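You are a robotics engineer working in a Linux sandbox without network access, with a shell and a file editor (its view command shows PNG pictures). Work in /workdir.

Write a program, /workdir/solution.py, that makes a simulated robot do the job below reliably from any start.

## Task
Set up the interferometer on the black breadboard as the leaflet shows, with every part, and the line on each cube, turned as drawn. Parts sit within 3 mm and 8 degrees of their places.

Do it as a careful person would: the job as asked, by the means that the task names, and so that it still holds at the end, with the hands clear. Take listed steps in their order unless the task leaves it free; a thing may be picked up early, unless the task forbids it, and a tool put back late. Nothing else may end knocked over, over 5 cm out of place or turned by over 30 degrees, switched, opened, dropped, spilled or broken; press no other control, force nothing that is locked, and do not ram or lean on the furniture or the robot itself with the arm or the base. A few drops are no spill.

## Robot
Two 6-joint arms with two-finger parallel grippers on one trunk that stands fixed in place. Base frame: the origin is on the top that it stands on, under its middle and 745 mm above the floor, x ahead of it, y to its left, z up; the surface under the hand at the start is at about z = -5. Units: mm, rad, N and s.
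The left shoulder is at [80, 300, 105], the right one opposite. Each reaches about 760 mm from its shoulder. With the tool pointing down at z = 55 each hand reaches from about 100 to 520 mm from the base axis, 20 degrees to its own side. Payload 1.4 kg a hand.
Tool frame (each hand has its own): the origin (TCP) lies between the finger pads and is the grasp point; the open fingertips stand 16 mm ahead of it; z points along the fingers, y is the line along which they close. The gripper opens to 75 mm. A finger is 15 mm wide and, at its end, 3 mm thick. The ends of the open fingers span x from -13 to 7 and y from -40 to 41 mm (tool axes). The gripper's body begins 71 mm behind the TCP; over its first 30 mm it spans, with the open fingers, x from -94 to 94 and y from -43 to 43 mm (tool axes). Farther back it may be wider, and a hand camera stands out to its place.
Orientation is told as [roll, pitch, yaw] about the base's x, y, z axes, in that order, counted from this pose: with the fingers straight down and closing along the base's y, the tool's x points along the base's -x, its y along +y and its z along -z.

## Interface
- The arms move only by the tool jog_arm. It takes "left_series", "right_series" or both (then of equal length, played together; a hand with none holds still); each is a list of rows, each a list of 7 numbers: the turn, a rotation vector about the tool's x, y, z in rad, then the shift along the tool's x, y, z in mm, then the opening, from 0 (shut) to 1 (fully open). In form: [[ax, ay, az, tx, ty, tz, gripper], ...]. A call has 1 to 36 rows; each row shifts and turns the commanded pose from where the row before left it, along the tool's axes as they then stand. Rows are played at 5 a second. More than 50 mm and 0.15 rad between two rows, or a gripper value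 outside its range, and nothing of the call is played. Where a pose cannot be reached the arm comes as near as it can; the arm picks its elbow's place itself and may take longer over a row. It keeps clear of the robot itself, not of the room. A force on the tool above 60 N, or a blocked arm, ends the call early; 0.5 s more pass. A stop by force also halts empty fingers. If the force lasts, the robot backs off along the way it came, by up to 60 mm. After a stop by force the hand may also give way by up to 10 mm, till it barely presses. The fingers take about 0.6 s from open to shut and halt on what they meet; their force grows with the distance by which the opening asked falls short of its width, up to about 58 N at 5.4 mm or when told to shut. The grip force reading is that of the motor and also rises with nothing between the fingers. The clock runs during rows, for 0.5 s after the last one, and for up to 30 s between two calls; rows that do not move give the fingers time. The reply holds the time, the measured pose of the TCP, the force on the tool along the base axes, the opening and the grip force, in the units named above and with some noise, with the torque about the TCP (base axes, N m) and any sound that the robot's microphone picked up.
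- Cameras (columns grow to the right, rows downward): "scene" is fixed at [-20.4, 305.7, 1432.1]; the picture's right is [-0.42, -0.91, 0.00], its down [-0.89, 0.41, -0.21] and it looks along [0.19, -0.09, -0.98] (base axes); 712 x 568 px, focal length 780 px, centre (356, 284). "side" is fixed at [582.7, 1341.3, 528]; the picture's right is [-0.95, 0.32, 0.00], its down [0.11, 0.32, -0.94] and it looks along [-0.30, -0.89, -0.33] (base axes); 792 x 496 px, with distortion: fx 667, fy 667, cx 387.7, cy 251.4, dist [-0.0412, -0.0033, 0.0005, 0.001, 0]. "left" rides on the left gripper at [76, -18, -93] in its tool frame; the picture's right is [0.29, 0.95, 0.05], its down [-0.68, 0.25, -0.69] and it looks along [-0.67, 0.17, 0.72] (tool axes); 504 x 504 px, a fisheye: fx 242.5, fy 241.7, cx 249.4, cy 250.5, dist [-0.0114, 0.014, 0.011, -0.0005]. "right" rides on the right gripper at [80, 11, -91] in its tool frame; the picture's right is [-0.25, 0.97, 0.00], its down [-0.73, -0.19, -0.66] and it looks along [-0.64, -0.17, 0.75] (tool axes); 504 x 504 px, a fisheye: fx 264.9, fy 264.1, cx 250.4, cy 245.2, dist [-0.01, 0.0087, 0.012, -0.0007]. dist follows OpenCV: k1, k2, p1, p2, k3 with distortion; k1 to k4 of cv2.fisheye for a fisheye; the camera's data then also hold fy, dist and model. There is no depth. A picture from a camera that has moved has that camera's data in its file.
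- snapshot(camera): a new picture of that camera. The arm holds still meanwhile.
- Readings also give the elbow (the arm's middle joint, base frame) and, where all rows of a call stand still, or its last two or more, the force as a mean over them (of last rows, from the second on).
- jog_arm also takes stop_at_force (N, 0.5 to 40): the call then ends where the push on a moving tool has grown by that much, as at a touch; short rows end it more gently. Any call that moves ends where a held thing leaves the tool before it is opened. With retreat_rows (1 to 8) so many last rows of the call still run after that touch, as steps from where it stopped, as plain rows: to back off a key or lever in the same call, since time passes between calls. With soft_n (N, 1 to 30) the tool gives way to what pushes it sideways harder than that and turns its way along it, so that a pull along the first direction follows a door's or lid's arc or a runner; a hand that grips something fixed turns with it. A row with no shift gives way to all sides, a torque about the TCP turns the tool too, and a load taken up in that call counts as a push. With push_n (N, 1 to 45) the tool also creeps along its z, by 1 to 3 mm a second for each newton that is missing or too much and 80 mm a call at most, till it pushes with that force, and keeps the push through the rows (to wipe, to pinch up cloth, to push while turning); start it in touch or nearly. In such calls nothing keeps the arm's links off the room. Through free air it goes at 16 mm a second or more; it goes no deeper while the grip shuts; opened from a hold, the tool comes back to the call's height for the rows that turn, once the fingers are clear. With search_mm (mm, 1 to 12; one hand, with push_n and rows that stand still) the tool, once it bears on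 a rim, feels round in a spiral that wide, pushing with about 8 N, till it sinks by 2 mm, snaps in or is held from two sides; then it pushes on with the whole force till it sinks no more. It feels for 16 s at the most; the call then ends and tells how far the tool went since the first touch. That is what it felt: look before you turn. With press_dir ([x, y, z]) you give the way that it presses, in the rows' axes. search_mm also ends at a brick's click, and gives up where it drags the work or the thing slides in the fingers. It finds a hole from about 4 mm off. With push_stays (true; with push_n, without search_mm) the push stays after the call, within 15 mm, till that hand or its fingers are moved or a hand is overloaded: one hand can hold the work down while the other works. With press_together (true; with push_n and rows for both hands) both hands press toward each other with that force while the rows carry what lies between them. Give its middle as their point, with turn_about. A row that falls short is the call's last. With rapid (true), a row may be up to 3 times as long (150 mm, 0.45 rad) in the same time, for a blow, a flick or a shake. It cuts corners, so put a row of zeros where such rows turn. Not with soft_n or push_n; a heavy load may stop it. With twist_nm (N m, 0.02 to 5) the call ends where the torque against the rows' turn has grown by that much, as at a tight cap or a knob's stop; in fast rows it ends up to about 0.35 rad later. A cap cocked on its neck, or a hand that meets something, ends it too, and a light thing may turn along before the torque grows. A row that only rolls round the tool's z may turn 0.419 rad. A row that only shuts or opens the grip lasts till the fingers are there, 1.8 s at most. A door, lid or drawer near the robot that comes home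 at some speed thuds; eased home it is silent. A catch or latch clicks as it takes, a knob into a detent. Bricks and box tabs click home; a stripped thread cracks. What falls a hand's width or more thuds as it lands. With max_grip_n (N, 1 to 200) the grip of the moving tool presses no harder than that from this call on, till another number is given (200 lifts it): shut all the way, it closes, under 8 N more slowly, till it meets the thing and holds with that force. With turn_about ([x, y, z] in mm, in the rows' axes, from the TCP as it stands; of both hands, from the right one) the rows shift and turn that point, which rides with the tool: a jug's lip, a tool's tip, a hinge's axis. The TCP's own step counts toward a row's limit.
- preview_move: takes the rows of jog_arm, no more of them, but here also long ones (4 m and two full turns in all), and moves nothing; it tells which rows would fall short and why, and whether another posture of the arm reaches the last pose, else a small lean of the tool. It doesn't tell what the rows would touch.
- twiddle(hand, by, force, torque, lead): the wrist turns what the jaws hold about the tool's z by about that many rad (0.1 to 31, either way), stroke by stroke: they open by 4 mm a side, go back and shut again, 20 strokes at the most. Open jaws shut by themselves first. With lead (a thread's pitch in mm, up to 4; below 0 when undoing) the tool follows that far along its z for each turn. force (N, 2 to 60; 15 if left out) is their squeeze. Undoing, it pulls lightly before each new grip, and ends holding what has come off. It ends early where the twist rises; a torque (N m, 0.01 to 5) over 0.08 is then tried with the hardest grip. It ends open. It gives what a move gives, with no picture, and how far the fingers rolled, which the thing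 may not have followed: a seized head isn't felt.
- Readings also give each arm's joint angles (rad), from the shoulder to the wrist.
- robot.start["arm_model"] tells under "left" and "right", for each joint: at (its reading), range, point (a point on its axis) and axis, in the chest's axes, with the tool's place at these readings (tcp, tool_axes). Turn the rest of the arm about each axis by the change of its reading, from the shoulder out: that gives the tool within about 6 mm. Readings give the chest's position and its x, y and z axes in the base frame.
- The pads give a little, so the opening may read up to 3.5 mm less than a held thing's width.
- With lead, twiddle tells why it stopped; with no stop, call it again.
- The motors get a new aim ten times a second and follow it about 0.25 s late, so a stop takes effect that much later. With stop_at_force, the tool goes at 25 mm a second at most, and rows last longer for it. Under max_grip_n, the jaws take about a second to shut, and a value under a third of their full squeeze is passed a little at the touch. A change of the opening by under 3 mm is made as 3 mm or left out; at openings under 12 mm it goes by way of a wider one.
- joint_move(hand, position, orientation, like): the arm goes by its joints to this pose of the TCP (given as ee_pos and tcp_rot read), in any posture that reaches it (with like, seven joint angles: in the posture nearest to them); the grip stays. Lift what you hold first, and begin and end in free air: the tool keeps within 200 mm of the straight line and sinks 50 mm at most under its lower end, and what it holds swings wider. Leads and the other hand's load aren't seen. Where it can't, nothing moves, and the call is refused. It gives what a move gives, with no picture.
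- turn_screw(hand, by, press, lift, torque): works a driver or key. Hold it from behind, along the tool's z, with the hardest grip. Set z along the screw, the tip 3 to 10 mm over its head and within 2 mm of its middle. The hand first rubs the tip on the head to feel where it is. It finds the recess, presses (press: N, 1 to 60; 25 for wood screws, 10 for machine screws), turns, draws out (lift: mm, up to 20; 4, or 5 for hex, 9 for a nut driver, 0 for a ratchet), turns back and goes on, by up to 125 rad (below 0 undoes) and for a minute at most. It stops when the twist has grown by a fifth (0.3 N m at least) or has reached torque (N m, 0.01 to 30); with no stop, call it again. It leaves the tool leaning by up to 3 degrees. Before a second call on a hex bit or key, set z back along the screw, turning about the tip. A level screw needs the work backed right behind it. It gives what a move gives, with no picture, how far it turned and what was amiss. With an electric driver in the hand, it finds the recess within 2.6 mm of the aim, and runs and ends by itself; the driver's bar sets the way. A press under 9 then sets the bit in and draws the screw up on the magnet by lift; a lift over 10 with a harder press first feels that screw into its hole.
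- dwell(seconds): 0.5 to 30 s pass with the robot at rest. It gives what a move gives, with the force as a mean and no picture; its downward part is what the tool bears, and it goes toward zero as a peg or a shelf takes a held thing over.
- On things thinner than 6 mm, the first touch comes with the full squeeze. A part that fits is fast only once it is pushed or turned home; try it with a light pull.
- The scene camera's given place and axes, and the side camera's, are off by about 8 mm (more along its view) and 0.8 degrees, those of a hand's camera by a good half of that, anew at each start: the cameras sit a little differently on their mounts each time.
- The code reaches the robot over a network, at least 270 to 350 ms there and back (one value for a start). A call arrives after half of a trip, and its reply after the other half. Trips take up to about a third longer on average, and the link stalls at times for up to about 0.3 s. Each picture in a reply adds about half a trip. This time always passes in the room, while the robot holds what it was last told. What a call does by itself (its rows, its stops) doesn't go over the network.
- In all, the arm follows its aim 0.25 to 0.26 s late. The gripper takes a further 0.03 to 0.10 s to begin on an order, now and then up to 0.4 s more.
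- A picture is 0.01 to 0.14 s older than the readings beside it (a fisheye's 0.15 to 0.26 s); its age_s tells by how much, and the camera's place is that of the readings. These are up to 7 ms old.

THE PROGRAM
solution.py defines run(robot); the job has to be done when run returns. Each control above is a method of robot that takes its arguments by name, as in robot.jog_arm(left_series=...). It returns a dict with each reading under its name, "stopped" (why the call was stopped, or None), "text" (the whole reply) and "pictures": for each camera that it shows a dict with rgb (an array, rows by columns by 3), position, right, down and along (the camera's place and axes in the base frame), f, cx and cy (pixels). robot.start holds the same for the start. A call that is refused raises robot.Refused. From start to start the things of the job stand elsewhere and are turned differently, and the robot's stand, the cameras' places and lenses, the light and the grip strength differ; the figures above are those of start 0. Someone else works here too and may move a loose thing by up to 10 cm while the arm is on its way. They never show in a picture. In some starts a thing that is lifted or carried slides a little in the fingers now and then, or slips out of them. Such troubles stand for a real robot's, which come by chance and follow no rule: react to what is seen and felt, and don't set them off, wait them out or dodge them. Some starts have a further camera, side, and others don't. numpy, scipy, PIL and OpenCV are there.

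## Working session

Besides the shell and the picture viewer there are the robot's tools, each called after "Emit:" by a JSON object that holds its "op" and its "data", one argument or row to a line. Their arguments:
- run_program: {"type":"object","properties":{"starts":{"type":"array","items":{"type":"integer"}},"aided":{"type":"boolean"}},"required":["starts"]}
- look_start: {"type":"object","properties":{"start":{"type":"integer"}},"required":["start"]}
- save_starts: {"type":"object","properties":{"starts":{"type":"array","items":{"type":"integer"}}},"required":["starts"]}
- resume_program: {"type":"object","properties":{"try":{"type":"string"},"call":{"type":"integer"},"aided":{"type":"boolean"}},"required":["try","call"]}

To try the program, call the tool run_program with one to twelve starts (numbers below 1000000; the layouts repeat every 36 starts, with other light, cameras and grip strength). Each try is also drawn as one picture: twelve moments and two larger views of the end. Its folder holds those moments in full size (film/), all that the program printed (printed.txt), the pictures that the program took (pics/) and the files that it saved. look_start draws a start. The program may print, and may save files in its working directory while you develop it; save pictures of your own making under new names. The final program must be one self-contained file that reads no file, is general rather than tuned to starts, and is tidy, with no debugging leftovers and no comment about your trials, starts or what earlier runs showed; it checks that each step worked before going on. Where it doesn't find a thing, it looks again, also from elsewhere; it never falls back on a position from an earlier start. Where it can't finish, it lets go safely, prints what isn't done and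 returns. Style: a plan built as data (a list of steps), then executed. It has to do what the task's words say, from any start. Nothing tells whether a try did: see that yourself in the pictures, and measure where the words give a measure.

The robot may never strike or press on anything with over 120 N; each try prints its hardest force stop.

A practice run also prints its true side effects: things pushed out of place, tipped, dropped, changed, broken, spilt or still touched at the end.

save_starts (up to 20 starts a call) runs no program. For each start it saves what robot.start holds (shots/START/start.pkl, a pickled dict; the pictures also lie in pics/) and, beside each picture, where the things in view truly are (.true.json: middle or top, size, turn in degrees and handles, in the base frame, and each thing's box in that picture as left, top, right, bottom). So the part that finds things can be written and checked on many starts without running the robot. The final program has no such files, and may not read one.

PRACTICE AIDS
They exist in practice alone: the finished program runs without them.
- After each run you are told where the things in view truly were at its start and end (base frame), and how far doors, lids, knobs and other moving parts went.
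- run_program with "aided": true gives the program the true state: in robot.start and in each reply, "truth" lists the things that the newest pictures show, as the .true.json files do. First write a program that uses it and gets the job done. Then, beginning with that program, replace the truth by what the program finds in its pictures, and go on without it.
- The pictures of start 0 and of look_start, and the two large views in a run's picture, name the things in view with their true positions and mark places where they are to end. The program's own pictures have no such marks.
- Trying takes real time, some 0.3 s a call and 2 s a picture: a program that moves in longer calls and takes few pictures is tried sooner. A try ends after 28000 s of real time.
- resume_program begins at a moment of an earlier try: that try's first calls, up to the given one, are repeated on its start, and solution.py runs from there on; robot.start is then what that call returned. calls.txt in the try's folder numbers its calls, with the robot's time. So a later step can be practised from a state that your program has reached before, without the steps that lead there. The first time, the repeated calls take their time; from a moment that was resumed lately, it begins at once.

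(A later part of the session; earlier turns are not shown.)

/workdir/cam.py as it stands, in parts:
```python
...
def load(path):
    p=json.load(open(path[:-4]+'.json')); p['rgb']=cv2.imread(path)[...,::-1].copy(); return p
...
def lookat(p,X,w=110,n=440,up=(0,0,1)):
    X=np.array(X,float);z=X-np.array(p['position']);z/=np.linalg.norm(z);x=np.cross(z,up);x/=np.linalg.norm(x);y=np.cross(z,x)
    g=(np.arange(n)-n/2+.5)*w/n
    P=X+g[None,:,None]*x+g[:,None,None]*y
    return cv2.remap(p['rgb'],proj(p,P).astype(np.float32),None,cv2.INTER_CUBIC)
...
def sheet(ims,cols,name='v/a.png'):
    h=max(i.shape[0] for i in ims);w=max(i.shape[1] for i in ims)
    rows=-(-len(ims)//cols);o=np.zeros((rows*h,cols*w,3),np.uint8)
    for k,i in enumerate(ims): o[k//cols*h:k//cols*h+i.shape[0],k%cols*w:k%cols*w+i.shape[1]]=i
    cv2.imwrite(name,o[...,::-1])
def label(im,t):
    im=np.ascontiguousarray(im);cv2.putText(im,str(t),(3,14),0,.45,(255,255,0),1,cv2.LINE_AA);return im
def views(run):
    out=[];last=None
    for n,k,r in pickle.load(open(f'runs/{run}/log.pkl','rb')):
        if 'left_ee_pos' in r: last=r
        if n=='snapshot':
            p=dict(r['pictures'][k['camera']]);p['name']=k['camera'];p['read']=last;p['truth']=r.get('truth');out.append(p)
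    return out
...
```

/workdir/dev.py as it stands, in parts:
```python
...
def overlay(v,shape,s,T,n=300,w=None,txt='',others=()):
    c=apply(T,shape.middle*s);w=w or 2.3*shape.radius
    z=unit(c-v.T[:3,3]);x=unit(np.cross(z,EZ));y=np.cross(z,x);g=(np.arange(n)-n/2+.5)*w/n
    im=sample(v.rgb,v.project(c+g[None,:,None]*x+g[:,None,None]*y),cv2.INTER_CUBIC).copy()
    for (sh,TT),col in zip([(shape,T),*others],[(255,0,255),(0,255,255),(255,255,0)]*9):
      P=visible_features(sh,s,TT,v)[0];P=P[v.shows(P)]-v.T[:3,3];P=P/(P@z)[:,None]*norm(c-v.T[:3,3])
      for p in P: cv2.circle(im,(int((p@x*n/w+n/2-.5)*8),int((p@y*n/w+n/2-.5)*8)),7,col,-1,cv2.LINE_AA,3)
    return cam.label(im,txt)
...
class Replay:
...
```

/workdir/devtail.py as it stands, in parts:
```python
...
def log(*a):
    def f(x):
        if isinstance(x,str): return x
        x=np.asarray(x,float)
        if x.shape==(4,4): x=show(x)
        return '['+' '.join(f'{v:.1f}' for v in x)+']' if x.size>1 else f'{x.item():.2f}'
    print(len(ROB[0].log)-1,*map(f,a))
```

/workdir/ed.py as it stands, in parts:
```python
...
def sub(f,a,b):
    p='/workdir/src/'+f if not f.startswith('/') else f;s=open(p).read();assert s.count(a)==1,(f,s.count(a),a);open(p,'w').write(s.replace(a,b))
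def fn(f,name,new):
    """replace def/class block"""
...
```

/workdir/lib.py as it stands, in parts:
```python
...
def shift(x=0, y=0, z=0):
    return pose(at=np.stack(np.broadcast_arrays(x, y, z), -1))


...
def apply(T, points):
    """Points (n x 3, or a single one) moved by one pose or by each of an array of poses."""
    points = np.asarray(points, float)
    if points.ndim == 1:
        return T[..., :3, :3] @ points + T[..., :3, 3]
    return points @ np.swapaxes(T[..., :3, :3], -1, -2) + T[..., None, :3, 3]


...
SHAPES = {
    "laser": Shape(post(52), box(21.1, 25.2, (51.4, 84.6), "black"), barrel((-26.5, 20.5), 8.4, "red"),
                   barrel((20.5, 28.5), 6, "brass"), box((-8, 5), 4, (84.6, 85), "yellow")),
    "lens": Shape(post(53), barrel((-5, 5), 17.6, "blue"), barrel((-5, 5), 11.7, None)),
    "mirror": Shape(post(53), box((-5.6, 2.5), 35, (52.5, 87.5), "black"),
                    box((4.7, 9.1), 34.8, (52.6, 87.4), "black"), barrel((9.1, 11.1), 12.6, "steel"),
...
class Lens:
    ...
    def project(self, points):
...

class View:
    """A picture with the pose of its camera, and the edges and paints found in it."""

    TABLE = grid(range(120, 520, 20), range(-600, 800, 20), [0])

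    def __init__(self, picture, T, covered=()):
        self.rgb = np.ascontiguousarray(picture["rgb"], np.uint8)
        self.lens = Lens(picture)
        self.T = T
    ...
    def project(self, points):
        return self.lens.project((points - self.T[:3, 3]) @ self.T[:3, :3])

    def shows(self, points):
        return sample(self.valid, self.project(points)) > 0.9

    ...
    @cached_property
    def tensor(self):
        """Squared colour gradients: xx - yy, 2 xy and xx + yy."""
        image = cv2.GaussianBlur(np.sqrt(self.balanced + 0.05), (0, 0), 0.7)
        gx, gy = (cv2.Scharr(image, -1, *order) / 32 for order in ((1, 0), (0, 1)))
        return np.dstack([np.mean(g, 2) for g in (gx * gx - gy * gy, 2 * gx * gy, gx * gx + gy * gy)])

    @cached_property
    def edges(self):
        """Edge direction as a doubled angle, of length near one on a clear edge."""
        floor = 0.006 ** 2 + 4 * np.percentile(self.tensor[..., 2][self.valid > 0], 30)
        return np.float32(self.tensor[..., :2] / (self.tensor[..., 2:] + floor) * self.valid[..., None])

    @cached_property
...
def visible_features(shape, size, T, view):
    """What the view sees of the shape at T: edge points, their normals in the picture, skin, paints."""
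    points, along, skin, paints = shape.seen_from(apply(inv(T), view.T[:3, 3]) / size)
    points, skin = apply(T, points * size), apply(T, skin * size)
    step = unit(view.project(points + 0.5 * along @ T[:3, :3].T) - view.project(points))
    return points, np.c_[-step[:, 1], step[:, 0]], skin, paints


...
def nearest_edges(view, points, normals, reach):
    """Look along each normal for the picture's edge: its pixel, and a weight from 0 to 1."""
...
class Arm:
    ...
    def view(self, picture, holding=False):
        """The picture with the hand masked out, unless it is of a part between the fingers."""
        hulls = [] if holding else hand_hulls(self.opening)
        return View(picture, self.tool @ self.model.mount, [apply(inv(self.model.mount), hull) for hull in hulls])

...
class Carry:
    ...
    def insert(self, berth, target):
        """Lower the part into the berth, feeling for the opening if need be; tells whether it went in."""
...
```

```bash
cd /workdir && cat src/k_carry.py src/l_plan.py devtail.py e9.py recorder.py dev.py ed.py
```

```text
# ---------------------------------------------------------------- carrying a part

GRIP_FORCE = 45
PADS = shift(z=8)


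class Lost(Trouble):
    """A part is no longer where it was believed to be."""


class Carry:
    """One part is taken by one hand and put into a berth."""

    def __init__(self, bench, route, grip):
        self.bench, self.route, self.part, self.size = bench, route, route.part, bench.size
        self.arm, self.tool, self.width = grip.arm, grip.tool, grip.width
        self.name, self.shape = self.part.kind.name, self.part.kind.shape

    @property
    def held(self):
        """The part's pose while it is in the hand."""
        return self.arm.tool @ inv(self.tool)

    def approach(self):
        """Bring the open hand over the part, and measure from there where it stands."""
        arm, part, room = self.arm, self.part, self.bench.room()
        self.bench.park(room, but=arm)
        goal = arm.model.angles(part.pose @ self.tool)
        arm.asked_opening = min(self.width + 2 * FINGER_GAP, FULL_OPENING)
        arm.travel(room, arm.raised(goal, 50), onward=[goal])
        view = arm.look()
        turns = spin(EZ, np.array([-6, 0, 6]) * DEG) @ pose(turn_of(part.pose))
        _, T = best_matches(part.kind, self.size, [view], turns, patch_round(part.pose[:3, 3], 5, 1))[0]
        T = refine(self.shape, self.size, T, [view], (0, 0, 0.1, 2, 2, 1), reaches=(3, 2, 1.5, 1.5))
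        log("look", match(self.shape, self.size, T, [view]), outline_match(self.shape, self.size, T, view), inv(part.pose) @ T)
        if outline_match(self.shape, self.size, T, view) < 0.25:
            raise Lost(f"the {self.name} isn't where it stood")
        part.pose = T

    def take(self):
        arm, part = self.arm, self.part
        goal = part.pose @ self.tool
        above = shift(z=LIFT) @ goal
        arm.follow([*arm.straight(arm.tool, above, 8), *arm.straight(above, goal, 4)])
        log("down", inv(goal) @ arm.tool)
        if norm((inv(goal) @ arm.tool)[:3, 3] / (1.5, 0.8, 1.5)) > 1:
            arm.trim(0.7)
            arm.come_down(PADS[:3, 3], (goal @ PADS)[:3, 3], 0.8)
            log("again", inv(goal) @ arm.tool)
        arm.set_opening(0, max_grip_n=GRIP_FORCE)
        log("closed", arm.opening - self.width, inv(goal) @ arm.tool)
        if not -4.5 < arm.opening - self.width < 2.5:
            raise Lost(f"the fingers didn't close on the {self.name}")
        self.tool = inv(part.pose) @ arm.tool @ shift(y=(inv(arm.tool @ PADS) @ goal @ PADS)[1, 3])
        arm.glide(shift(z=max(LIFT, part.depth + 8)) @ arm.tool)
        self.check_hold(arm.look(holding=True), 1.0)

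    def check_hold(self, view, doubt):
        """Measure how the part sits in the fingers; the old measure stays unless it suits the view that much worse."""
        arm = self.arm
        if arm.opening < max(self.width - 5, 1):
            raise Lost(f"the {self.name} has slipped out")
        T = fit_held(self.part.kind, self.size, view, self.held, arm.tool @ PADS)
        before, after = (match(self.shape, self.size, guess, [view])[0] for guess in (self.held, T))
        log("held", before, after, inv(PADS) @ inv(arm.tool) @ T @ self.tool @ PADS, (T - self.held)[:3, 3], arm.opening - self.width)
        if after > doubt * before:
            self.tool = inv(T) @ arm.tool
        arm.load = apply(inv(self.tool), self.size * np.vstack(self.shape.outlines)[::3])

    def hover(self, berth):
        """Bring the part over the berth; returns the berth's pose as the arm reckons it."""
        arm = self.arm
        goal = arm.model.angles(berth.pose @ self.tool)
        arm.travel(self.route.room, arm.model.angles(shift(z=berth.depth + 12) @ berth.pose @ self.tool), onward=[goal])
        view = arm.look(holding=True)
        self.check_hold(view, 1.12)
        return inv(self.bench.drift(view)) @ berth.pose

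    def lower(self, target, height, stride=2):
        """Lower the part's foot to a height over the target; returns the height that it got to."""
        self.arm.glide(self.arm.bringing(inv(self.tool)[:3, 3], target[:3, 3] + height * EZ), stride)
        log("lower", height, (self.held - target)[:3, 3])
        return (self.held - target)[2, 3]

    def insert(self, berth, target):
        """Lower the part into the berth, feeling for the opening if need be; tells whether it went in."""
        arm, rim = self.arm, berth.depth
        arm.glide(shift(z=rim + 11) @ target @ self.tool)
        arm.come_down(inv(self.tool)[:3, 3], target[:3, 3] + (rim + 2.5) * EZ, 0.45 if rim else 3)
        log("over", (self.held - target)[:3, 3] - rim * EZ, turn_of(self.held @ inv(target)) / DEG)
        if rim and self.lower(target, rim - 7) > rim - 3:
            down = [float(x) for x in -arm.tool[2, :3]]
            arm.play([arm.command] * 3, push_n=6, search_mm=5, press_dir=down)
            arm.command = arm.motors
            log("SEARCH", (self.held - target)[:3, 3])
            if (self.held - target)[2, 3] > rim - 3:
                return False
        target = shift(*(self.held - target)[:2, 3]) @ target
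        if (self.held - target)[2, 3] > 8:
            self.lower(target, 4, 4)
        return self.lower(target, -2) < 3

    def put(self, berth):
        for _ in range(3):
            target = self.hover(berth)
            if self.insert(berth, target):
                self.part.pose, self.part.depth = berth.pose, berth.depth
                return
            self.arm.relax()
            self.arm.glide(shift(z=berth.depth + 12 - (self.held - target)[2, 3]) @ self.arm.tool)
        raise Trouble(f"the {self.name} doesn't go in")

    def let_go(self):
        arm = self.arm
        arm.relax()
        before = arm.tool
        arm.set_opening(self.width + 2 * FINGER_GAP)
        log("opened", inv(before) @ arm.tool)
        arm.load = np.zeros((0, 3))
        arm.follow(eased(np.array([arm.raised(arm.angles, height) for height in (0, 15, 30, 45)]), 0.2))

    def check_berth(self):
        """Measure where the part has come to stand."""
        view = self.arm.look()
        view.T = self.bench.drift(view) @ view.T
        part = self.part
        turns = spin(EZ, np.arange(-12, 13, 4) * DEG) @ pose(turn_of(part.pose))
        _, T = best_matches(part.kind, self.size, [view], turns, patch_round(part.pose[:3, 3], 1 if part.depth else 5, 1))[0]
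        T = refine(self.shape, self.size, T, [view], (0, 0, 0.1, 0.5, 0.5, 0.3), reaches=(3, 2, 1.5, 1.5))
        log("after", match(self.shape, self.size, T, [view]), outline_match(self.shape, self.size, T, view), inv(part.pose) @ T)
        if outline_match(self.shape, self.size, T, view) < 0.25:
            raise Lost(f"the {self.name} isn't where it was put")
        part.pose = T


# ---------------------------------------------------------------- the job

# A part's place on the board and its turn, in degrees, in the leaflet's plan; and the part that carries it.
Step = namedtuple("Step", "name x y turn base", defaults=[None])
PLAN = [
    Step("platform", -25, -75, 0),
    Step("platform", 100, 12.5, 0),
    Step("plate holder", 37.5, 12.5, 0),
    Step("trap", 100, 75, -90),
    Step("mirror", -25, 12.5, -45),
    Step("screen", 162.5, 12.5, 0),
    Step("mirror", 100, -75, 135),
    Step("lens", -87.5, -75, 0),
    Step("laser", -150, -75, 0),
    Step("plate", 37.5, 12.5, 0, "plate holder"),
    Step("cube", 100, 12.5, 0, "platform"),
    Step("cube", -25, -75, 0, "platform"),
]
# The heights of floor and rim of what takes a part.
SOCKETS = {None: (HOLDER_FLOOR, HOLDER_TOP), "platform": (57.3, 63), "plate holder": (50, 60.9)}


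class Job:
    def __init__(self, robot):
        self.bench = Bench(robot)
        self.done = {}

    def seat(self, step):
        bench = self.bench
        T = bench.board @ upright(bench.size * np.array([step.x, step.y, 0]), step.turn * DEG)
        if step.base:
            base = self.done[Step(step.base, step.x, step.y, 0)]
            T = upright(base.pose[:3, 3], yaw_of(T) + wrap(yaw_of(base.pose) - yaw_of(T), base.kind.period))
        floor, rim = bench.size * np.array(SOCKETS[step.base])
        return Berth(T @ shift(z=floor), rim - floor, 0)

    def move_on(self, step):
        """Carry a part for this step to its seat, or to a berth on the way there."""
        bench, seat = self.bench, self.seat(step)
        routes = [Route(bench, part, seat) for part in bench.parts
                  if part.kind.name == step.name and part not in self.done.values()]
        choices = sorted([(route, grip) for route in routes for grip in route.best_grips()], key=lambda c: c[1].price)
        for route, grip in choices:
            carry = Carry(bench, route, grip)
            log("==", step.name, grip.arm.hand, grip.price, grip.width, np.arctan2(grip.tool[2, 0], -grip.tool[2, 2]) / DEG, route.part.pose[:3, 3])
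            try:
                carry.approach()
                break
            except NoWay:
                log("no way")
                continue
        else:
            raise Trouble(f"no hand can get at the {step.name}")
        try:
            carry.take()
            berth = route.best_berths(carry.arm, carry.tool, carry.width)[0]
            log("berth", berth.price, berth.depth)
            carry.put(berth)
        finally:
            carry.let_go()
        carry.check_berth()
        if berth.price == 0:
            self.done[step] = route.part


import time,traceback,sys
np.set_printoptions(precision=2,suppress=True,linewidth=190)
def resumed(robot,st):
    class U(pickle.Unpickler):
        def find_class(s,m,n): return globals()[n] if m in('lib','solution','__main__') else super().find_class(m,n)
    b=U(open(f'/workdir/b/n{st}.pkl','rb')).load();b.robot=robot
    for a in b.arms: a.robot=robot;a.motors=a.read_motors(robot.start);a.command=a.angles+a.lead
    b.parts=[Part(KINDS[k],T) for k,T in pickle.load(open(f'/workdir/b/P{st}.pkl','rb'))]
    return b
def show(T): x=nudge_of(T);return np.r_[x[:3]/DEG,x[3:]]
ROB=[None]
def log(*a):
    def f(x):
        if isinstance(x,str): return x
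        x=np.asarray(x,float)
        if x.shape==(4,4): x=show(x)
        return '['+' '.join(f'{v:.1f}' for v in x)+']' if x.size>1 else f'{x.item():.2f}'
    print(len(ROB[0].log)-1,*map(f,a))
def run(robot):
    ROB[0]=robot=Rec(robot)
    try:
        j=Job.__new__(Job);j.done={};j.bench=b=resumed(robot,0)
        for p in b.parts: p.depth={'screen':24,'plate':11}.get(p.kind.name,0)
        for step in PLAN:
            for i in range(3):
                if step in j.done: break
                try: j.move_on(step)
                except Trouble as e: log('TROUBLE',str(e))
        b.park(b.room())
    except Exception: print(traceback.format_exc())
    robot.save()
import pickle
class Rec:
    def __init__(s,robot):
        s.r=robot;s.start=robot.start;s.Refused=robot.Refused;s.log=[('start',{},robot.start)]
    def __getattr__(s,n):
        def f(**k):
            r=getattr(s.r,n)(**k);s.log.append((n,k,r));return r
        return f
    def save(s): pickle.dump(s.log,open('log.pkl','wb'))
from lib import *
import cam,tab,pickle,time
np.set_printoptions(precision=2,suppress=True,linewidth=190)
def rpose(r,h): return pose(Rotation.from_euler('xyz',r[h+'_tcp_rot']).as_rotvec(),r[h+'_ee_pos'])@POINT_DOWN
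FOOT={'left':[60,300,105],'right':[60,-300,105]}
def mk(run):
    st=pickle.load(open(f'runs/{run}/log.pkl','rb'))[0][2]
    return {h:ArmModel(FOOT[h],inv(rpose(st,h))@camera_pose(st['pictures'][h])) for h in FOOT}
def picq(M,p): return backward(inv(pose(at=FOOT[p['name']]))@camera_pose(p)@inv(M[p['name']].given_mount))
NAME={'diode laser':'laser','expander lens':'lens','steering mirror':'mirror','beam trap':'trap','cube platform':'platform','phase plate holder':'plate holder','fringe screen':'screen','beam splitter cube':'cube','phase plate':'plate'}
def wviews(st):
    V,B,s,E,MT=pickle.load(open(f'w{st}.pkl','rb'))
    return [View(p,T,[apply(inv(MT[p['name']]),h) for h in hand_hulls(75)] if p['name']!='scene' else ()) for p,T in V],B,s
def overlay(v,shape,s,T,n=300,w=None,txt='',others=()):
    c=apply(T,shape.middle*s);w=w or 2.3*shape.radius
    z=unit(c-v.T[:3,3]);x=unit(np.cross(z,EZ));y=np.cross(z,x);g=(np.arange(n)-n/2+.5)*w/n
    im=sample(v.rgb,v.project(c+g[None,:,None]*x+g[:,None,None]*y),cv2.INTER_CUBIC).copy()
    for (sh,TT),col in zip([(shape,T),*others],[(255,0,255),(0,255,255),(255,255,0)]*9):
      P=visible_features(sh,s,TT,v)[0];P=P[v.shows(P)]-v.T[:3,3];P=P/(P@z)[:,None]*norm(c-v.T[:3,3])
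      for p in P: cv2.circle(im,(int((p@x*n/w+n/2-.5)*8),int((p@y*n/w+n/2-.5)*8)),7,col,-1,cv2.LINE_AA,3)
    return cam.label(im,txt)
class Still:
    Refused=Exception
    def __init__(s,st): s.start=pickle.load(open(f'shots/{st}/start.pkl','rb'))
    def snapshot(s,camera): return s.start
class Replay:
    class Refused(Exception): pass
    def __init__(s,run):
        s.log=pickle.load(open(f'/workdir/runs/{run}/log.pkl','rb'));s.start=s.log[0][2];s.i=0
    def __getattr__(s,n):
        if n.startswith('__'): raise AttributeError(n)
        def f(**k):
            s.i+=1;m,kk,r=s.log[s.i];assert m==n,(s.i,m,n);return r
        return f
class Fake:
    """kinematic stand-in: no friction, pictures of the start"""
    Refused=Exception
    def __init__(s,st):
        s.start=pickle.load(open(f'shots/{st}/start.pkl','rb'));s.T={h:rpose(s.start,h) for h in FOOT};s.n=0;s.rows=0
    def snapshot(s,camera): return s.start
    def jog_arm(s,**k):
        r={'stopped':None,'text':''};s.n+=1
        for h in FOOT:
            for row in k.get(h+'_series',[]):
                assert norm(row[:3])<=.15 and norm(row[3:6])<=50;s.T[h]=s.T[h]@nudge(np.array(row[:6]));r[h+'_opening']=row[6]*75.5;s.rows+=1
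            T=s.T[h];q=backward(inv(pose(at=FOOT[h]))@T);g=1 if h=='left' else -1
            r[h+'_ee_pos']=T[:3,3];r[h+'_tcp_rot']=Rotation.from_matrix((T@POINT_DOWN)[:3,:3]).as_euler('xyz');r[h+'_joint angles']=[-g*q[0],q[1],0,q[2]+np.pi/2,q[3],g*q[4]+np.pi/2,-g*q[5]]
        return r
import re
def sub(f,a,b):
    p='/workdir/src/'+f if not f.startswith('/') else f;s=open(p).read();assert s.count(a)==1,(f,s.count(a),a);open(p,'w').write(s.replace(a,b))
def fn(f,name,new):
    """replace def/class block"""
    p='/workdir/src/'+f;L=open(p).read().split('\n')
    ix=[i for i,l in enumerate(L) if re.match(rf'\s*(def|class) {name}\b',l)];assert len(ix)==1,(name,ix);i=ix[0]
    ind=len(L[i])-len(L[i].lstrip());j=i+1
    while j<len(L) and (not L[j].strip() or len(L[j])-len(L[j].lstrip())>ind): j+=1
    k=j
    while not L[j-1].strip(): j-=1
    if new: L[i:j]=new.strip('\n').split('\n')
    else: L[i:k]=[]
    open(p,'w').write('\n'.join(L))
```

```bash
cd /workdir && cat cam.py | head -80; cat tab.py; ls runs/015_start0 runs/015_start0/pics | head -40; python - <<'E'
import pickle
L=pickle.load(open('runs/015_start0/log.pkl','rb'))
for i in list(range(1,62)):
    n,k,r=L[i]
    if n=='snapshot':
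        t=[(x['name'],x.get('middle') or x.get('top'),x.get('turn')) for x in r.get('truth',[]) if 'platform' in x['name']]
        print(i,n,k,t)
print(L[5][2]['truth'][0])
print(L[48][2]['text'])
print(L[76][2]['text'])
print(L[88][2]['text'])
print(L[163][2]['text'])
E
```

```text
import numpy as np, cv2, json, pickle
def load(path):
    p=json.load(open(path[:-4]+'.json')); p['rgb']=cv2.imread(path)[...,::-1].copy(); return p
def camR(p): return np.array([p['right'],p['down'],p['along']]).T
def proj(p,X):
    c=(np.asarray(X,float)-np.array(p['position']))@camR(p)
    fy=p.get('fy',p['f'])
    if p.get('model')=='fisheye':
        r=np.hypot(c[...,0],c[...,1])+1e-9;t=np.arctan2(r,c[...,2]);k=p['dist'];t2=t*t
        d=t*(1+t2*(k[0]+t2*(k[1]+t2*(k[2]+t2*k[3]))))/r
        x,y=c[...,0]*d,c[...,1]*d
    else:
        x,y=c[...,0]/c[...,2],c[...,1]/c[...,2]
        if 'dist' in p:
            k=p['dist'];r2=x*x+y*y;g=1+r2*(k[0]+r2*(k[1]+r2*k[4]))
            x,y=x*g+2*k[2]*x*y+k[3]*(r2+2*x*x),y*g+k[2]*(r2+2*y*y)+2*k[3]*x*y
    return np.stack([p['f']*x+p['cx'],fy*y+p['cy']],-1)
def lookat(p,X,w=110,n=440,up=(0,0,1)):
    X=np.array(X,float);z=X-np.array(p['position']);z/=np.linalg.norm(z);x=np.cross(z,up);x/=np.linalg.norm(x);y=np.cross(z,x)
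    g=(np.arange(n)-n/2+.5)*w/n
    P=X+g[None,:,None]*x+g[:,None,None]*y
    return cv2.remap(p['rgb'],proj(p,P).astype(np.float32),None,cv2.INTER_CUBIC)
def ortho(p,z,x0=-100,x1=750,y0=-750,y1=950,mm=1.):
    xs=np.arange(x1,x0,-mm);ys=np.arange(y1,y0,-mm)
    P=np.stack(np.broadcast_arrays(xs[:,None],ys[None,:],z),-1)
    return cv2.remap(p['rgb'],proj(p,P).astype(np.float32),None,cv2.INTER_CUBIC)
def sheet(ims,cols,name='v/a.png'):
    h=max(i.shape[0] for i in ims);w=max(i.shape[1] for i in ims)
    rows=-(-len(ims)//cols);o=np.zeros((rows*h,cols*w,3),np.uint8)
    for k,i in enumerate(ims): o[k//cols*h:k//cols*h+i.shape[0],k%cols*w:k%cols*w+i.shape[1]]=i
    cv2.imwrite(name,o[...,::-1])
def label(im,t):
    im=np.ascontiguousarray(im);cv2.putText(im,str(t),(3,14),0,.45,(255,255,0),1,cv2.LINE_AA);return im
def views(run):
    out=[];last=None
    for n,k,r in pickle.load(open(f'runs/{run}/log.pkl','rb')):
        if 'left_ee_pos' in r: last=r
        if n=='snapshot':
            p=dict(r['pictures'][k['camera']]);p['name']=k['camera'];p['read']=last;p['truth']=r.get('truth');out.append(p)
    return out
def plot(series,title='',w=300,h=220,line=False):
    im=np.full((h,w,3),255,np.uint8);X=np.concatenate([s[0] for s in series]);Y=np.concatenate([s[1] for s in series])
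    x0,x1,y0,y1=X.min(),X.max()+1e-9,Y.min(),Y.max()+1e-9
    f=lambda x,y:(int(40+(x-x0)/(x1-x0)*(w-50)),int(h-20-(y-y0)/(y1-y0)*(h-40)))
    cv2.line(im,f(x0,0),f(x1,0),(200,200,200));cv2.line(im,f(0,y0),f(0,y1),(200,200,200))
    for (x,y),c in zip(series,[(0,0,220),(220,0,0),(0,150,0),(0,0,0),(200,120,0),(160,0,160)]*9):
        P=[f(a,b) for a,b in zip(x,y)]
        for p in P: cv2.circle(im,p,2,c,-1)
        if line: cv2.polylines(im,[np.int32(P)],False,c)
    for t,p in ((f'{y0:.2f}',(0,h-20)),(f'{y1:.2f}',(0,22)),(f'{x0:.2f}',(35,h-4)),(f'{x1:.2f}',(w-45,h-4)),(title,(70,12))): cv2.putText(im,t,p,0,.38,(0,0,0),1,cv2.LINE_AA)
    return im
import json,glob,pickle,os,collections
import numpy as np
S=sorted(int(s) for s in os.listdir('shots'))
def truth(s):
    T={}
    for f in glob.glob(f'shots/{s}/pics/*.true.json'):
        for t in json.load(open(f))['things']:
            T[(t['name'],tuple(t.get('centre',t.get('top',[]))))]=t
    return list(T.values())
if __name__=='__main__':
  by=collections.defaultdict(list)
  for s in S:
    for t in truth(s): by[t['name']].append((s,t))
  for n,l in by.items():
    c=np.array([t['centre'] for s,t in l]); z=np.array([t['size'] for s,t in l])
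    print(n,len(l),c.min(0),c.max(0),'size',z.min(0),z.max(0),set(t['tilt'] for s,t in l), set(k for s,t in l for k in t)-{'name','centre','size','yaw','tilt','foot_top_z','box'})
  for s in S:
    d=pickle.load(open(f'shots/{s}/start.pkl','rb'))
    T=truth(s)
    print(s,d['left_ee_pos'],d['left_tcp_rot'],d['right_ee_pos'],d['right_tcp_rot'],d['left_opening'],'side' in d['pictures'],min(t['foot_top_z'][0] for t in T), d['chest position'])
runs/015_start0:
calls.txt
film
film.png
log.pkl
pics
printed.txt
solution.py

runs/015_start0/pics:
139_left.json
139_left.png
145_right.json
145_right.png
154_right.json
154_right.png
157_right.json
157_right.png
174_right.json
174_right.png
177_right.json
177_right.png
183_right.json
183_right.png
186_right.json
186_right.png
199_right.json
199_right.png
204_left.json
204_left.png
207_left.json
207_left.png
211_left.json
211_left.png
215_left.json
215_left.png
218_left.json
218_left.png
231_left.json
231_left.png
5 snapshot {'camera': 'right'} [('cube platform', None, None), ('cube platform', None, None)]
13 snapshot {'camera': 'right'} [('cube platform', None, None), ('cube platform', None, None)]
16 snapshot {'camera': 'right'} [('cube platform', None, None), ('cube platform', None, None)]
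31 snapshot {'camera': 'right'} [('cube platform', None, None), ('cube platform', None, None)]
34 snapshot {'camera': 'right'} [('cube platform', None, None), ('cube platform', None, None)]
39 snapshot {'camera': 'right'} [('cube platform', None, None), ('cube platform', None, None)]
42 snapshot {'camera': 'right'} [('cube platform', None, None), ('cube platform', None, None)]
53 snapshot {'camera': 'right'} [('cube platform', None, None), ('cube platform', None, None)]
58 snapshot {'camera': 'left'} [('cube platform', None, None), ('cube platform', None, None)]
61 snapshot {'camera': 'left'} [('cube platform', None, None), ('cube platform', None, None)]
{'name': 'diode laser', 'centre': [268.0, 536.0, 36.0], 'size': [54.0, 25.0, 81.0], 'yaw': 94.0, 'tilt': 0, 'foot_top_z': [-5.0, 77.0]}
t: 367.7
left_ee_pos: [30.9, 578.9, 301.9]
left_tcp_rot: [0.017, -0.717, 1.658]
left_contact_force: [0.5, 0.2, -0.3]
left_mean force: [0.24, 1.4, 1.83]
left_wrist_torque: [-0.03, -0.04, -0.02]
left_opening: 75.1
left_grip_force: 0.0
left_joint angles: [-1.667, -0.255, 0.0, 1.422, 1.257, 1.583, -0.005]
left_elbow: [64.1, 253.9, 361.1]
right_ee_pos: [332.4, 85.8, 72.9]
right_tcp_rot: [-0.033, -0.527, 1.536]
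right_contact_force: [-0.1, 0.1, 0.0]
right_mean force: [2.21, 2.28, 5.38]
right_wrist_torque: [0.03, 0.0, -0.01]
right_opening: 32.6
right_grip_force: 39.2
right_joint angles: [0.909, 0.508, 0.0, 1.424, 0.75, 1.3, -0.555]
right_elbow: [151.0, -183.0, 335.9]
right joints allow a turn about the tool's z of: [2.618, -1.396]
the right tool went since the first touch: [0.9, 7.7, -36.4]
chest position: [0.1, -0.1, 104.9]
chest axes: [[1.0, 0.0, 0.0], [0.0, 1.0, 0.0], [0.0, 0.0, 1.0]]
stopped in row 3 (right hand): it sank and bears again, or is held from two sides; the commanded pose is now the measured one
t: 427.3
left_ee_pos: [332.4, 135.3, 83.1]
left_tcp_rot: [0.031, -0.38, -0.169]
left_contact_force: [0.1, 0.0, 0.0]
left_mean force: [-1.08, 0.45, 7.27]
left_wrist_torque: [-0.04, -0.14, -0.01]
left_opening: 13.9
left_grip_force: 45.1
left_joint angles: [0.585, 0.031, 0.0, 1.96, 0.812, 1.751, 0.391]
left_elbow: [84.0, 283.9, 369.0]
right_ee_pos: [34.1, -581.6, 310.0]
right_tcp_rot: [-0.005, -0.74, -1.658]
right_contact_force: [0.6, -0.2, -1.1]
right_mean force: [0.42, -1.43, 1.77]
right_wrist_torque: [-0.03, 0.0, 0.01]
right_opening: 49.7
right_grip_force: 0.1
right_joint angles: [-1.66, -0.248, 0.0, 1.391, 1.258, 1.574, -0.002]
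right_elbow: [64.0, -254.9, 361.1]
left joints allow a turn about the tool's z of: [2.618, -1.745]
the left tool went since the first touch: [2.8, -0.9, -20.7]
chest position: [0.1, -0.1, 104.9]
chest axes: [[1.0, 0.0, 0.0], [0.0, 1.0, 0.0], [0.0, 0.0, 1.0]]
stopped in row 3 (left hand): it sank and bears again, or is held from two sides; the commanded pose is now the measured one
t: 457.9
left_ee_pos: [333.1, 134.9, 87.6]
left_tcp_rot: [0.042, -0.373, -0.145]
left_contact_force: [-0.2, -0.4, -0.3]
left_mean force: [-2.02, 0.68, 7.91]
left_wrist_torque: [-0.02, -0.09, -0.01]
left_opening: 13.9
left_grip_force: 45.7
left_joint angles: [0.59, 0.044, 0.0, 1.927, 0.848, 1.766, 0.421]
left_elbow: [86.2, 282.1, 368.9]
right_ee_pos: [34.1, -581.2, 310.0]
right_tcp_rot: [-0.005, -0.74, -1.658]
right_contact_force: [0.4, 0.4, 0.8]
right_mean force: [0.1, -0.13, 0.11]
right_wrist_torque: [0.02, -0.02, 0.05]
right_opening: 49.7
right_grip_force: 0.0
right_joint angles: [-1.66, -0.248, 0.0, 1.391, 1.258, 1.576, 0.0]
right_elbow: [64.0, -254.9, 361.1]
left joints allow a turn about the tool's z of: [2.618, -1.571]
the left tool went since the first touch: [3.4, -1.8, -16.2]
chest position: [0.1, -0.1, 104.9]
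chest axes: [[1.0, 0.0, 0.0], [0.0, 1.0, 0.0], [0.0, 0.0, 1.0]]
stopped in row 3 (left hand): it sank and bears again, or is held from two sides; the commanded pose is now the measured one
t: 627.7
left_ee_pos: [334.5, 12.5, 82.8]
left_tcp_rot: [-0.049, -0.517, -0.113]
left_contact_force: [0.4, 0.5, -0.8]
left_mean force: [0.09, -1.25, 6.67]
left_wrist_torque: [0.01, -0.03, 0.01]
left_opening: 3.1
left_grip_force: 57.4
left_joint angles: [0.869, 0.232, 0.0, 1.759, 0.724, 1.878, 0.677]
left_elbow: [111.9, 237.9, 361.9]
right_ee_pos: [34.2, -581.2, 310.0]
right_tcp_rot: [-0.005, -0.74, -1.658]
right_contact_force: [-0.4, 0.0, -0.4]
right_mean force: [0.01, -0.01, 0.04]
right_wrist_torque: [0.02, -0.01, -0.01]
right_opening: 49.7
right_grip_force: 0.1
right_joint angles: [-1.66, -0.248, 0.0, 1.391, 1.258, 1.574, -0.002]
right_elbow: [64.0, -254.9, 361.1]
left joints allow a turn about the tool's z of: [2.793, -1.396]
the left tool went since the first touch: [10.4, -3.2, -36.2]
chest position: [0.1, -0.1, 104.9]
chest axes: [[1.0, 0.0, 0.0], [0.0, 1.0, 0.0], [0.0, 0.0, 1.0]]
stopped in row 3 (left hand): it sank and bears again, or is held from two sides; the commanded pose is now the measured one
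```

```bash
cd /workdir && python - <<'E'
import pickle,cam
L=pickle.load(open('runs/015_start0/log.pkl','rb'))
ims=[]
for i in list(range(1,62)):
    n,k,r=L[i]
    if n=='snapshot':
        t=[(x['centre'],x['yaw'],x['tilt']) for x in r.get('truth',[]) if 'platform' in x['name']]
        print(i,n,k,t)
        if i<55: ims.append(cam.label(r['pictures'][k['camera']]['rgb'][60:460,50:450].copy(),i))
cam.sheet(ims,4)
E
```

```text
5 snapshot {'camera': 'right'} [([497.0, -151.0, 26.0], 132.0, 0), ([284.0, -136.0, 26.0], -161.0, 0)]
13 snapshot {'camera': 'right'} [([496.0, -151.0, 53.0], 132.0, 0), ([284.0, -136.0, 26.0], -161.0, 0)]
16 snapshot {'camera': 'right'} [([252.0, 201.0, 75.0], -94.0, 1), ([284.0, -136.0, 26.0], -161.0, 0)]
31 snapshot {'camera': 'right'} [([259.0, 220.0, 38.0], -95.0, 11), ([284.0, -136.0, 26.0], -161.0, 0)]
34 snapshot {'camera': 'right'} [([259.0, 220.0, 38.0], -95.0, 11), ([284.0, -136.0, 26.0], -161.0, 0)]
39 snapshot {'camera': 'right'} [([259.0, 220.0, 38.0], -95.0, 11), ([284.0, -138.0, 54.0], -162.0, 0)]
42 snapshot {'camera': 'right'} [([259.0, 220.0, 38.0], -95.0, 11), ([327.0, 76.0, 78.0], 175.0, 3)]
53 snapshot {'camera': 'right'} [([259.0, 220.0, 38.0], -95.0, 11), ([345.0, 101.0, 20.0], 155.0, 77)]
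58 snapshot {'camera': 'left'} [([259.0, 220.0, 38.0], -95.0, 11), ([345.0, 101.0, 20.0], 155.0, 77)]
61 snapshot {'camera': 'left'} [([259.0, 220.0, 38.0], -95.0, 11), ([345.0, 101.0, 20.0], 155.0, 77)]
```

View /workdir/v/a.png

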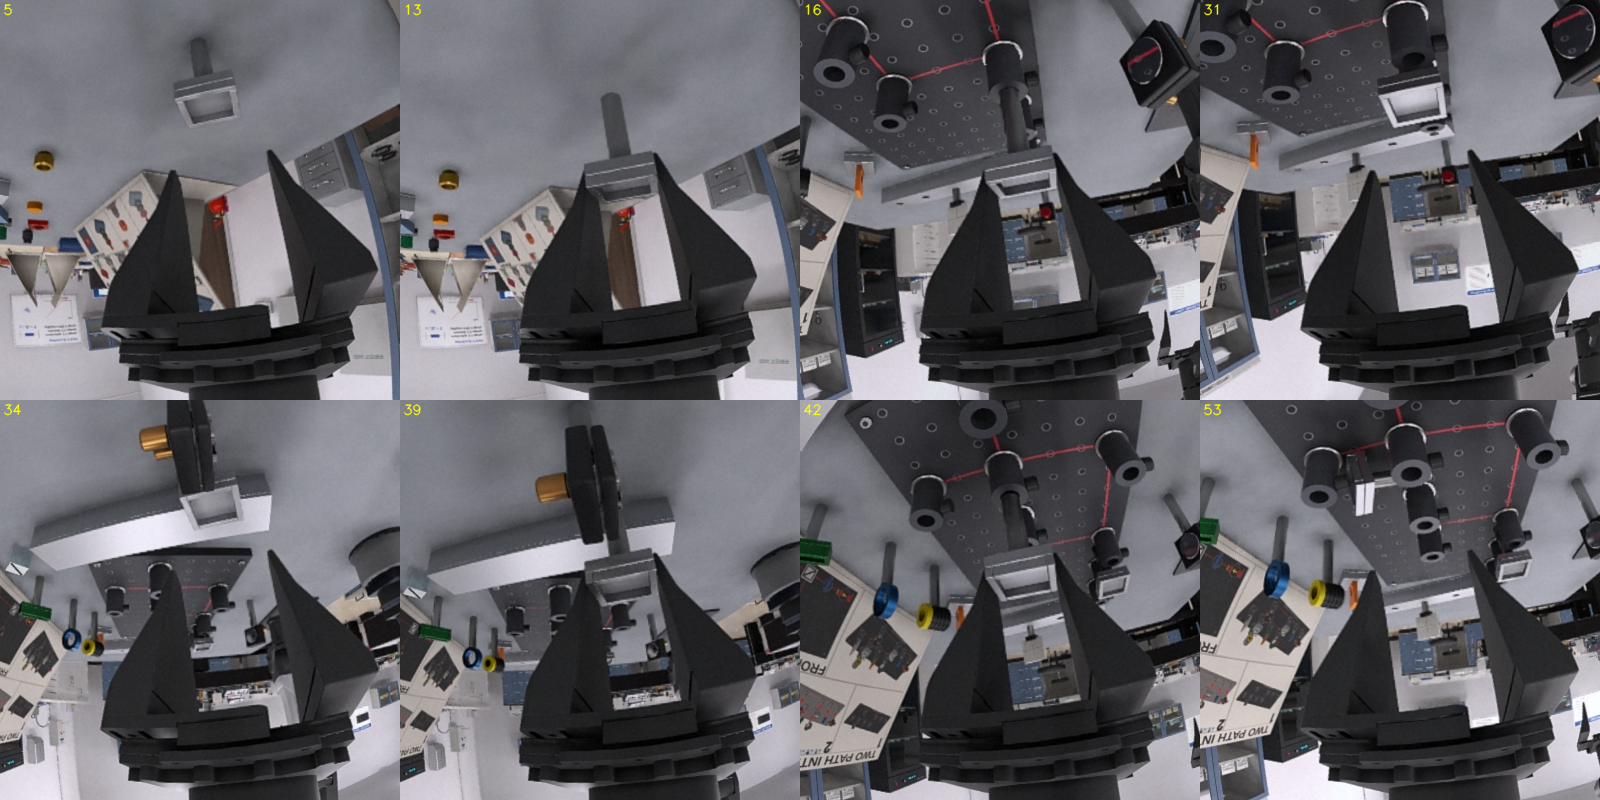

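```bash
cd /workdir && cat > t30.py <<'E'
# replay run 015 and dump in-hand fits
import sys,pickle,types,os
sys.path.insert(0,'/workdir')
from dev import *
import lib
src=open('runs/015_start0/solution.py').read()
G={'__name__':'solution'};exec(src,G)
R=Replay('015_start0');D=[]
old=G['fit_held']
def fh(kind,size,view,T,pads):
    F=old(kind,size,view,T,pads);n,k,r=R.log[R.i]
    D.append(dict(i=R.i,kind=kind.name,size=size,pic=r['pictures'][k['camera']],cam=view.T,prior=T,pads=pads,fit=F,truth=r['truth']));return F
G['fit_held']=fh;G['log']=lambda *a:None;G['Rec'].save=lambda s:None
G['run'](R)
pickle.dump(D,open('b/H0.pkl','wb'));print(len(D),R.i,len(R.log))
E
time OMP_NUM_THREADS=1 python t30.py; tail -3 runs/015_start0/calls.txt | cut -c1-200; sed -n 150,220p runs/015_start0/printed.txt | cut -c1-110
```

```text
Traceback (most recent call last):
  File "<string>", line 1704, in run
  File "<string>", line 1642, in move_on
  File "<string>", line 1635, in seat
KeyError: Step(name='platform', x=100, y=12.5, turn=0, base=None)

26 305 306
413 924.4 s jog_arm
414 926.9 s jog_arm
415 927.3 s snapshot
246 berth 0.00 32.55
249 held 0.51 0.59 [1.0 -0.0 -0.3 0.2 -0.0 0.0] [-0.3 -1.3 -0.1] -0.77
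252 over [-0.2 -0.1 2.9] [-0.2 0.8 0.3]
253 lower 25.55 [0.6 0.2 24.9]
254 lower 4.00 [0.2 -0.0 3.2]
255 lower -2.00 [0.2 -0.0 -1.0]
257 opened [0.0 0.0 -0.0 0.0 0.0 -0.0]
259 after 0.43 0.38 [0.0 0.0 -0.1 0.1 1.2 -0.0]
259 == laser left 1.59 24.89 -6.00 [266.5 533.9 -0.9]
262 look 0.67 0.72 [0.0 0.0 1.3 0.5 0.1 -0.4]
263 down [0.0 -0.0 -0.3 -0.6 -0.3 0.6]
264 closed -0.39 [-0.1 0.0 -0.3 -0.5 -0.1 1.4]
266 held 0.64 0.69 [-0.3 -1.0 -0.3 0.6 -0.5 -0.8] [0.1 0.4 0.7] -0.39
266 berth 0.00 32.55
269 held 0.58 0.58 [0.1 0.6 0.3 -0.9 0.2 1.3] [0.1 -0.3 -1.2] -0.39
278 over [0.4 1.0 4.1] [0.1 0.3 -0.1]
279 lower 25.55 [-0.4 -1.1 25.6]
280 lower 4.00 [-0.4 0.4 1.9]
281 lower -2.00 [-0.2 0.1 0.4]
283 opened [-0.0 0.2 0.0 -0.2 0.1 -0.1]
285 after 0.50 0.51 [0.0 0.0 -0.8 -0.1 0.1 0.0]
285 == plate left 2.63 5.74 -18.00 [472.9 304.4 3.9]
288 look 0.64 0.64 [0.0 0.0 -1.4 -0.1 -3.3 -0.3]
289 down [0.3 -0.1 -0.2 -0.0 -0.5 -2.4]
290 again [0.4 -0.2 -0.4 0.4 -0.0 0.8]
291 closed -0.84 [0.4 -0.2 -0.5 1.0 0.2 1.8]
293 held 0.53 0.68 [0.5 1.4 -1.7 1.7 0.1 1.3] [-0.9 -1.9 -1.8] -0.84
293 berth 0.00 10.43
296 held 0.73 0.71 [0.2 1.1 0.2 0.2 -0.1 0.2] [-0.8 -0.1 -0.3] -0.84
298 over [-0.2 0.1 1.8] [0.2 0.2 -0.1]
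299 lower 3.43 [-0.6 0.4 9.0]
300 SEARCH [1.2 0.7 -0.9]
301 lower -2.00 [-0.0 0.0 -1.3]
303 opened [0.0 -0.0 -0.0 -0.1 -0.0 0.0]
305 after 0.62 0.69 [0.0 0.0 -1.6 -0.8 -0.8 -0.0]
Traceback (most recent call last):
  File "solution.py", line 1704, in run
    try: j.move_on(step)
         ~~~~~~~~~^^^^^^
  File "solution.py", line 1642, in move_on
    bench, seat = self.bench, self.seat(step)
                              ~~~~~~~~~^^^^^^
  File "solution.py", line 1635, in seat
    base = self.done[Step(step.base, step.x, step.y, 0)]
           ~~~~~~~~~^^^^^^^^^^^^^^^^^^^^^^^^^^^^^^^^^^^^
KeyError: Step(name='platform', x=100, y=12.5, turn=0, base=None)

real	0m29.994s
user	0m28.560s
sys	0m2.330s
```

```bash
cd /workdir && cat > t31.py <<'E'
from dev import *
D=pickle.load(open('b/H0.pkl','rb'))
ims=[]
for d in D:
    if d['i'] not in (13,16,42,159): continue
    v=View(d['pic'],d['cam']);sh=SHAPES[d['kind']]
    far=shift(5000)@d['prior']
    c=apply(d['prior'],sh.middle*d['size'])
    p=dict(d['pic']);p.update(position=v.T[:3,3],right=v.T[:3,0],down=v.T[:3,1],along=v.T[:3,2])
    raw=cam.lookat(p,c,2.3*sh.radius,400);raw=np.uint8(255*(raw/255)**0.7)
    ims.append([raw,overlay(v,sh,d['size'],d['prior'],400,txt=f"{d['i']} prior"),overlay(v,sh,d['size'],d['fit'],400,txt='fit')])
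cam.sheet([r[k] for k in range(3) for r in ims],4)
E
python t31.py
```

```text
(no output)
```

View /workdir/v/a.png

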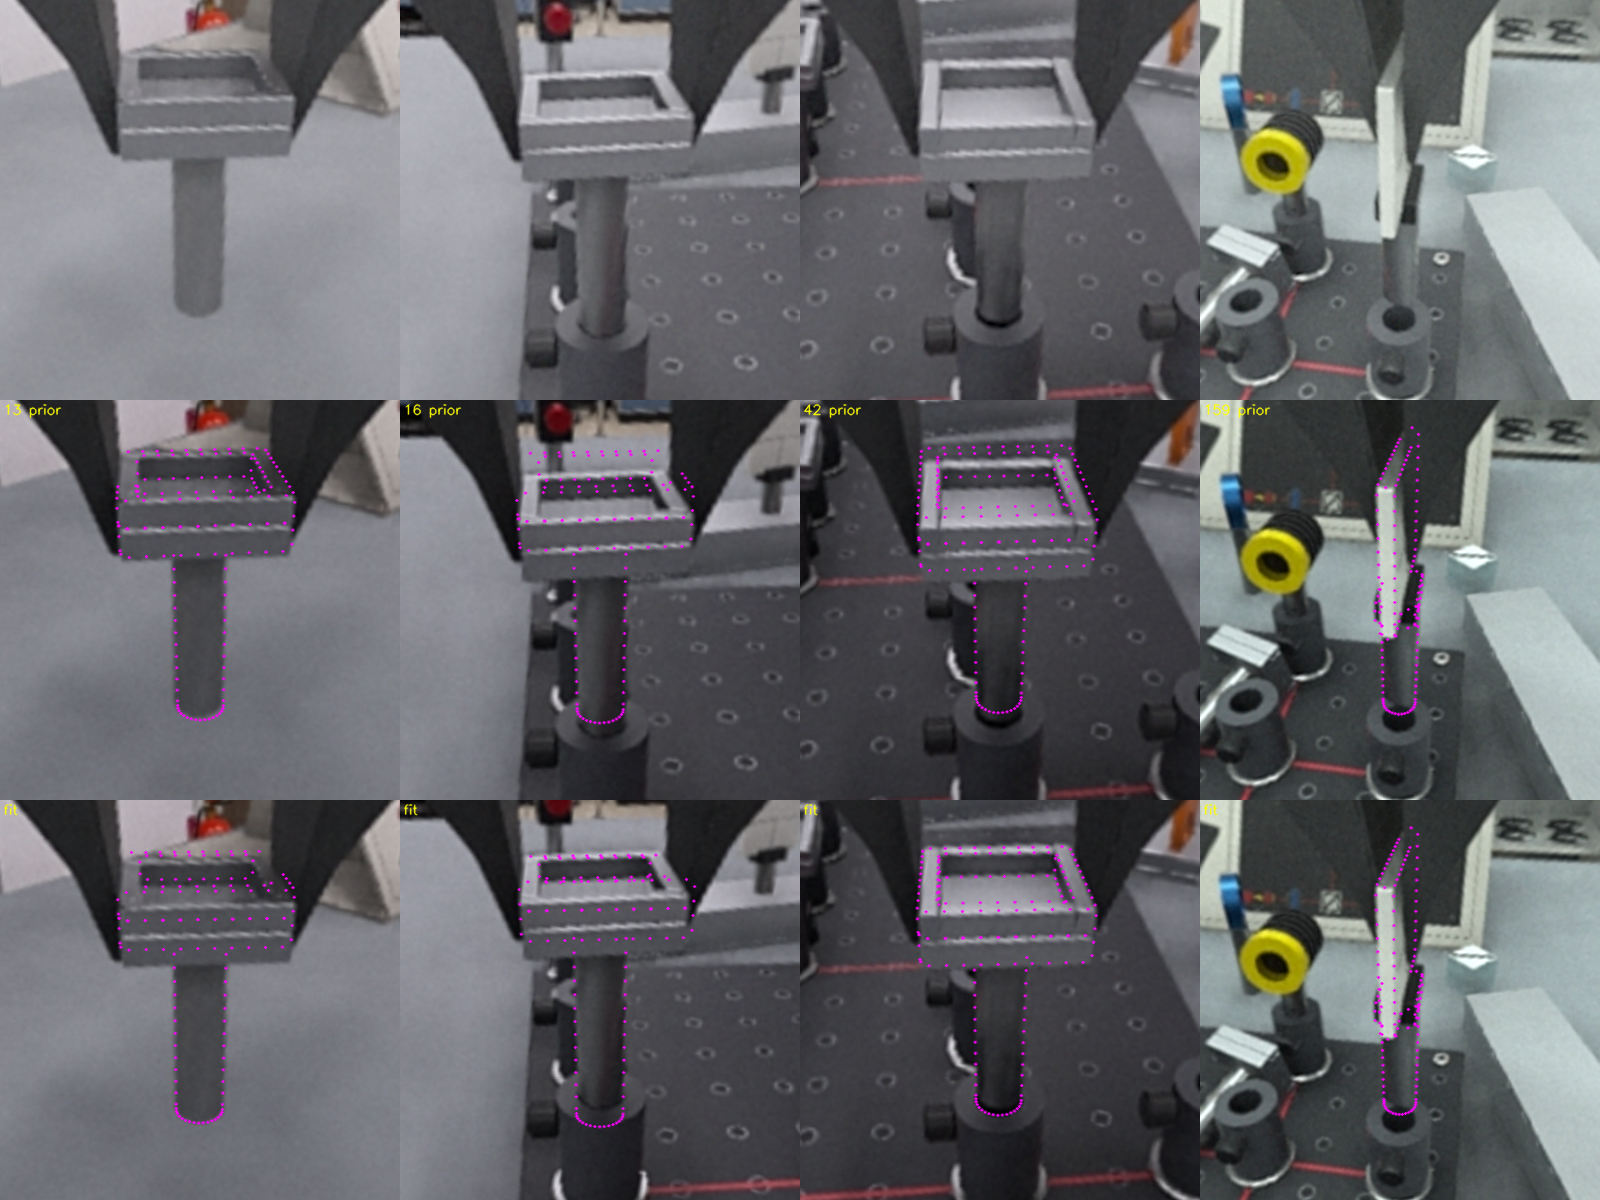

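```bash
cd /workdir && cp -r src src_015
python - <<'E'
from ed import *
fn('d_camera.py','tensor','''
    def tensor(self):
        """Energy of colour steps and of thin lines, by direction: xx - yy, 2 xy and xx + yy."""
        def slopes(image):
            return [cv2.Scharr(image, -1, *order) / 32 for order in ((1, 0), (0, 1))]

        def energy(x, y):
            return np.dstack([np.mean(g, 2) for g in (x * x - y * y, 2 * x * y, x * x + y * y)])

        x, y = slopes(cv2.GaussianBlur(np.sqrt(self.balanced + 0.05), (0, 0), 0.7))
        return energy(x, y) + LINES * (energy(*slopes(x)) + energy(*slopes(y)))
''')
sub('d_camera.py','class View:','LINES = 1.5\n\n\nclass View:')
fn('f_match.py','outline_match','''
def outline_match(shape, size, T, views):
    """The share of the shape's edges that lie right on edges in the views."""
    hits, count = 0, 5
    for view in views:
        points, normals, _, _ = visible_features(shape, size, T, view)
        found, weight = nearest_edges(view, points, normals, 2)
        hits += weight @ np.exp(-np.sum((found - view.project(points)) ** 2, 1))
        count += view.shows(points).sum()
    return hits / count
''')
E
./build.sh; cat > t31.py <<'E'
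from dev import *
import lib
D=pickle.load(open('b/H0.pkl','rb'))
ims=[]
for L in (0,1,2):
  lib.LINES=L
  for d in D:
    if d['i'] not in (13,16,42,159,83): continue
    v=View(d['pic'],d['cam']);sh=SHAPES[d['kind']]
    c=apply(d['prior'],sh.middle*d['size'])
    p=dict(d['pic']);p.update(position=v.T[:3,3],right=v.T[:3,0],down=v.T[:3,1],along=v.T[:3,2])
    e=np.uint8(np.clip(norm(v.tensor[...,:2],axis=2)**.25*900,0,255));p['rgb']=np.dstack([e]*3)
    ims.append(cam.lookat(p,c,2.3*sh.radius,300))
cam.sheet(ims,5)
E
python t31.py
```

```text
(no output)
```

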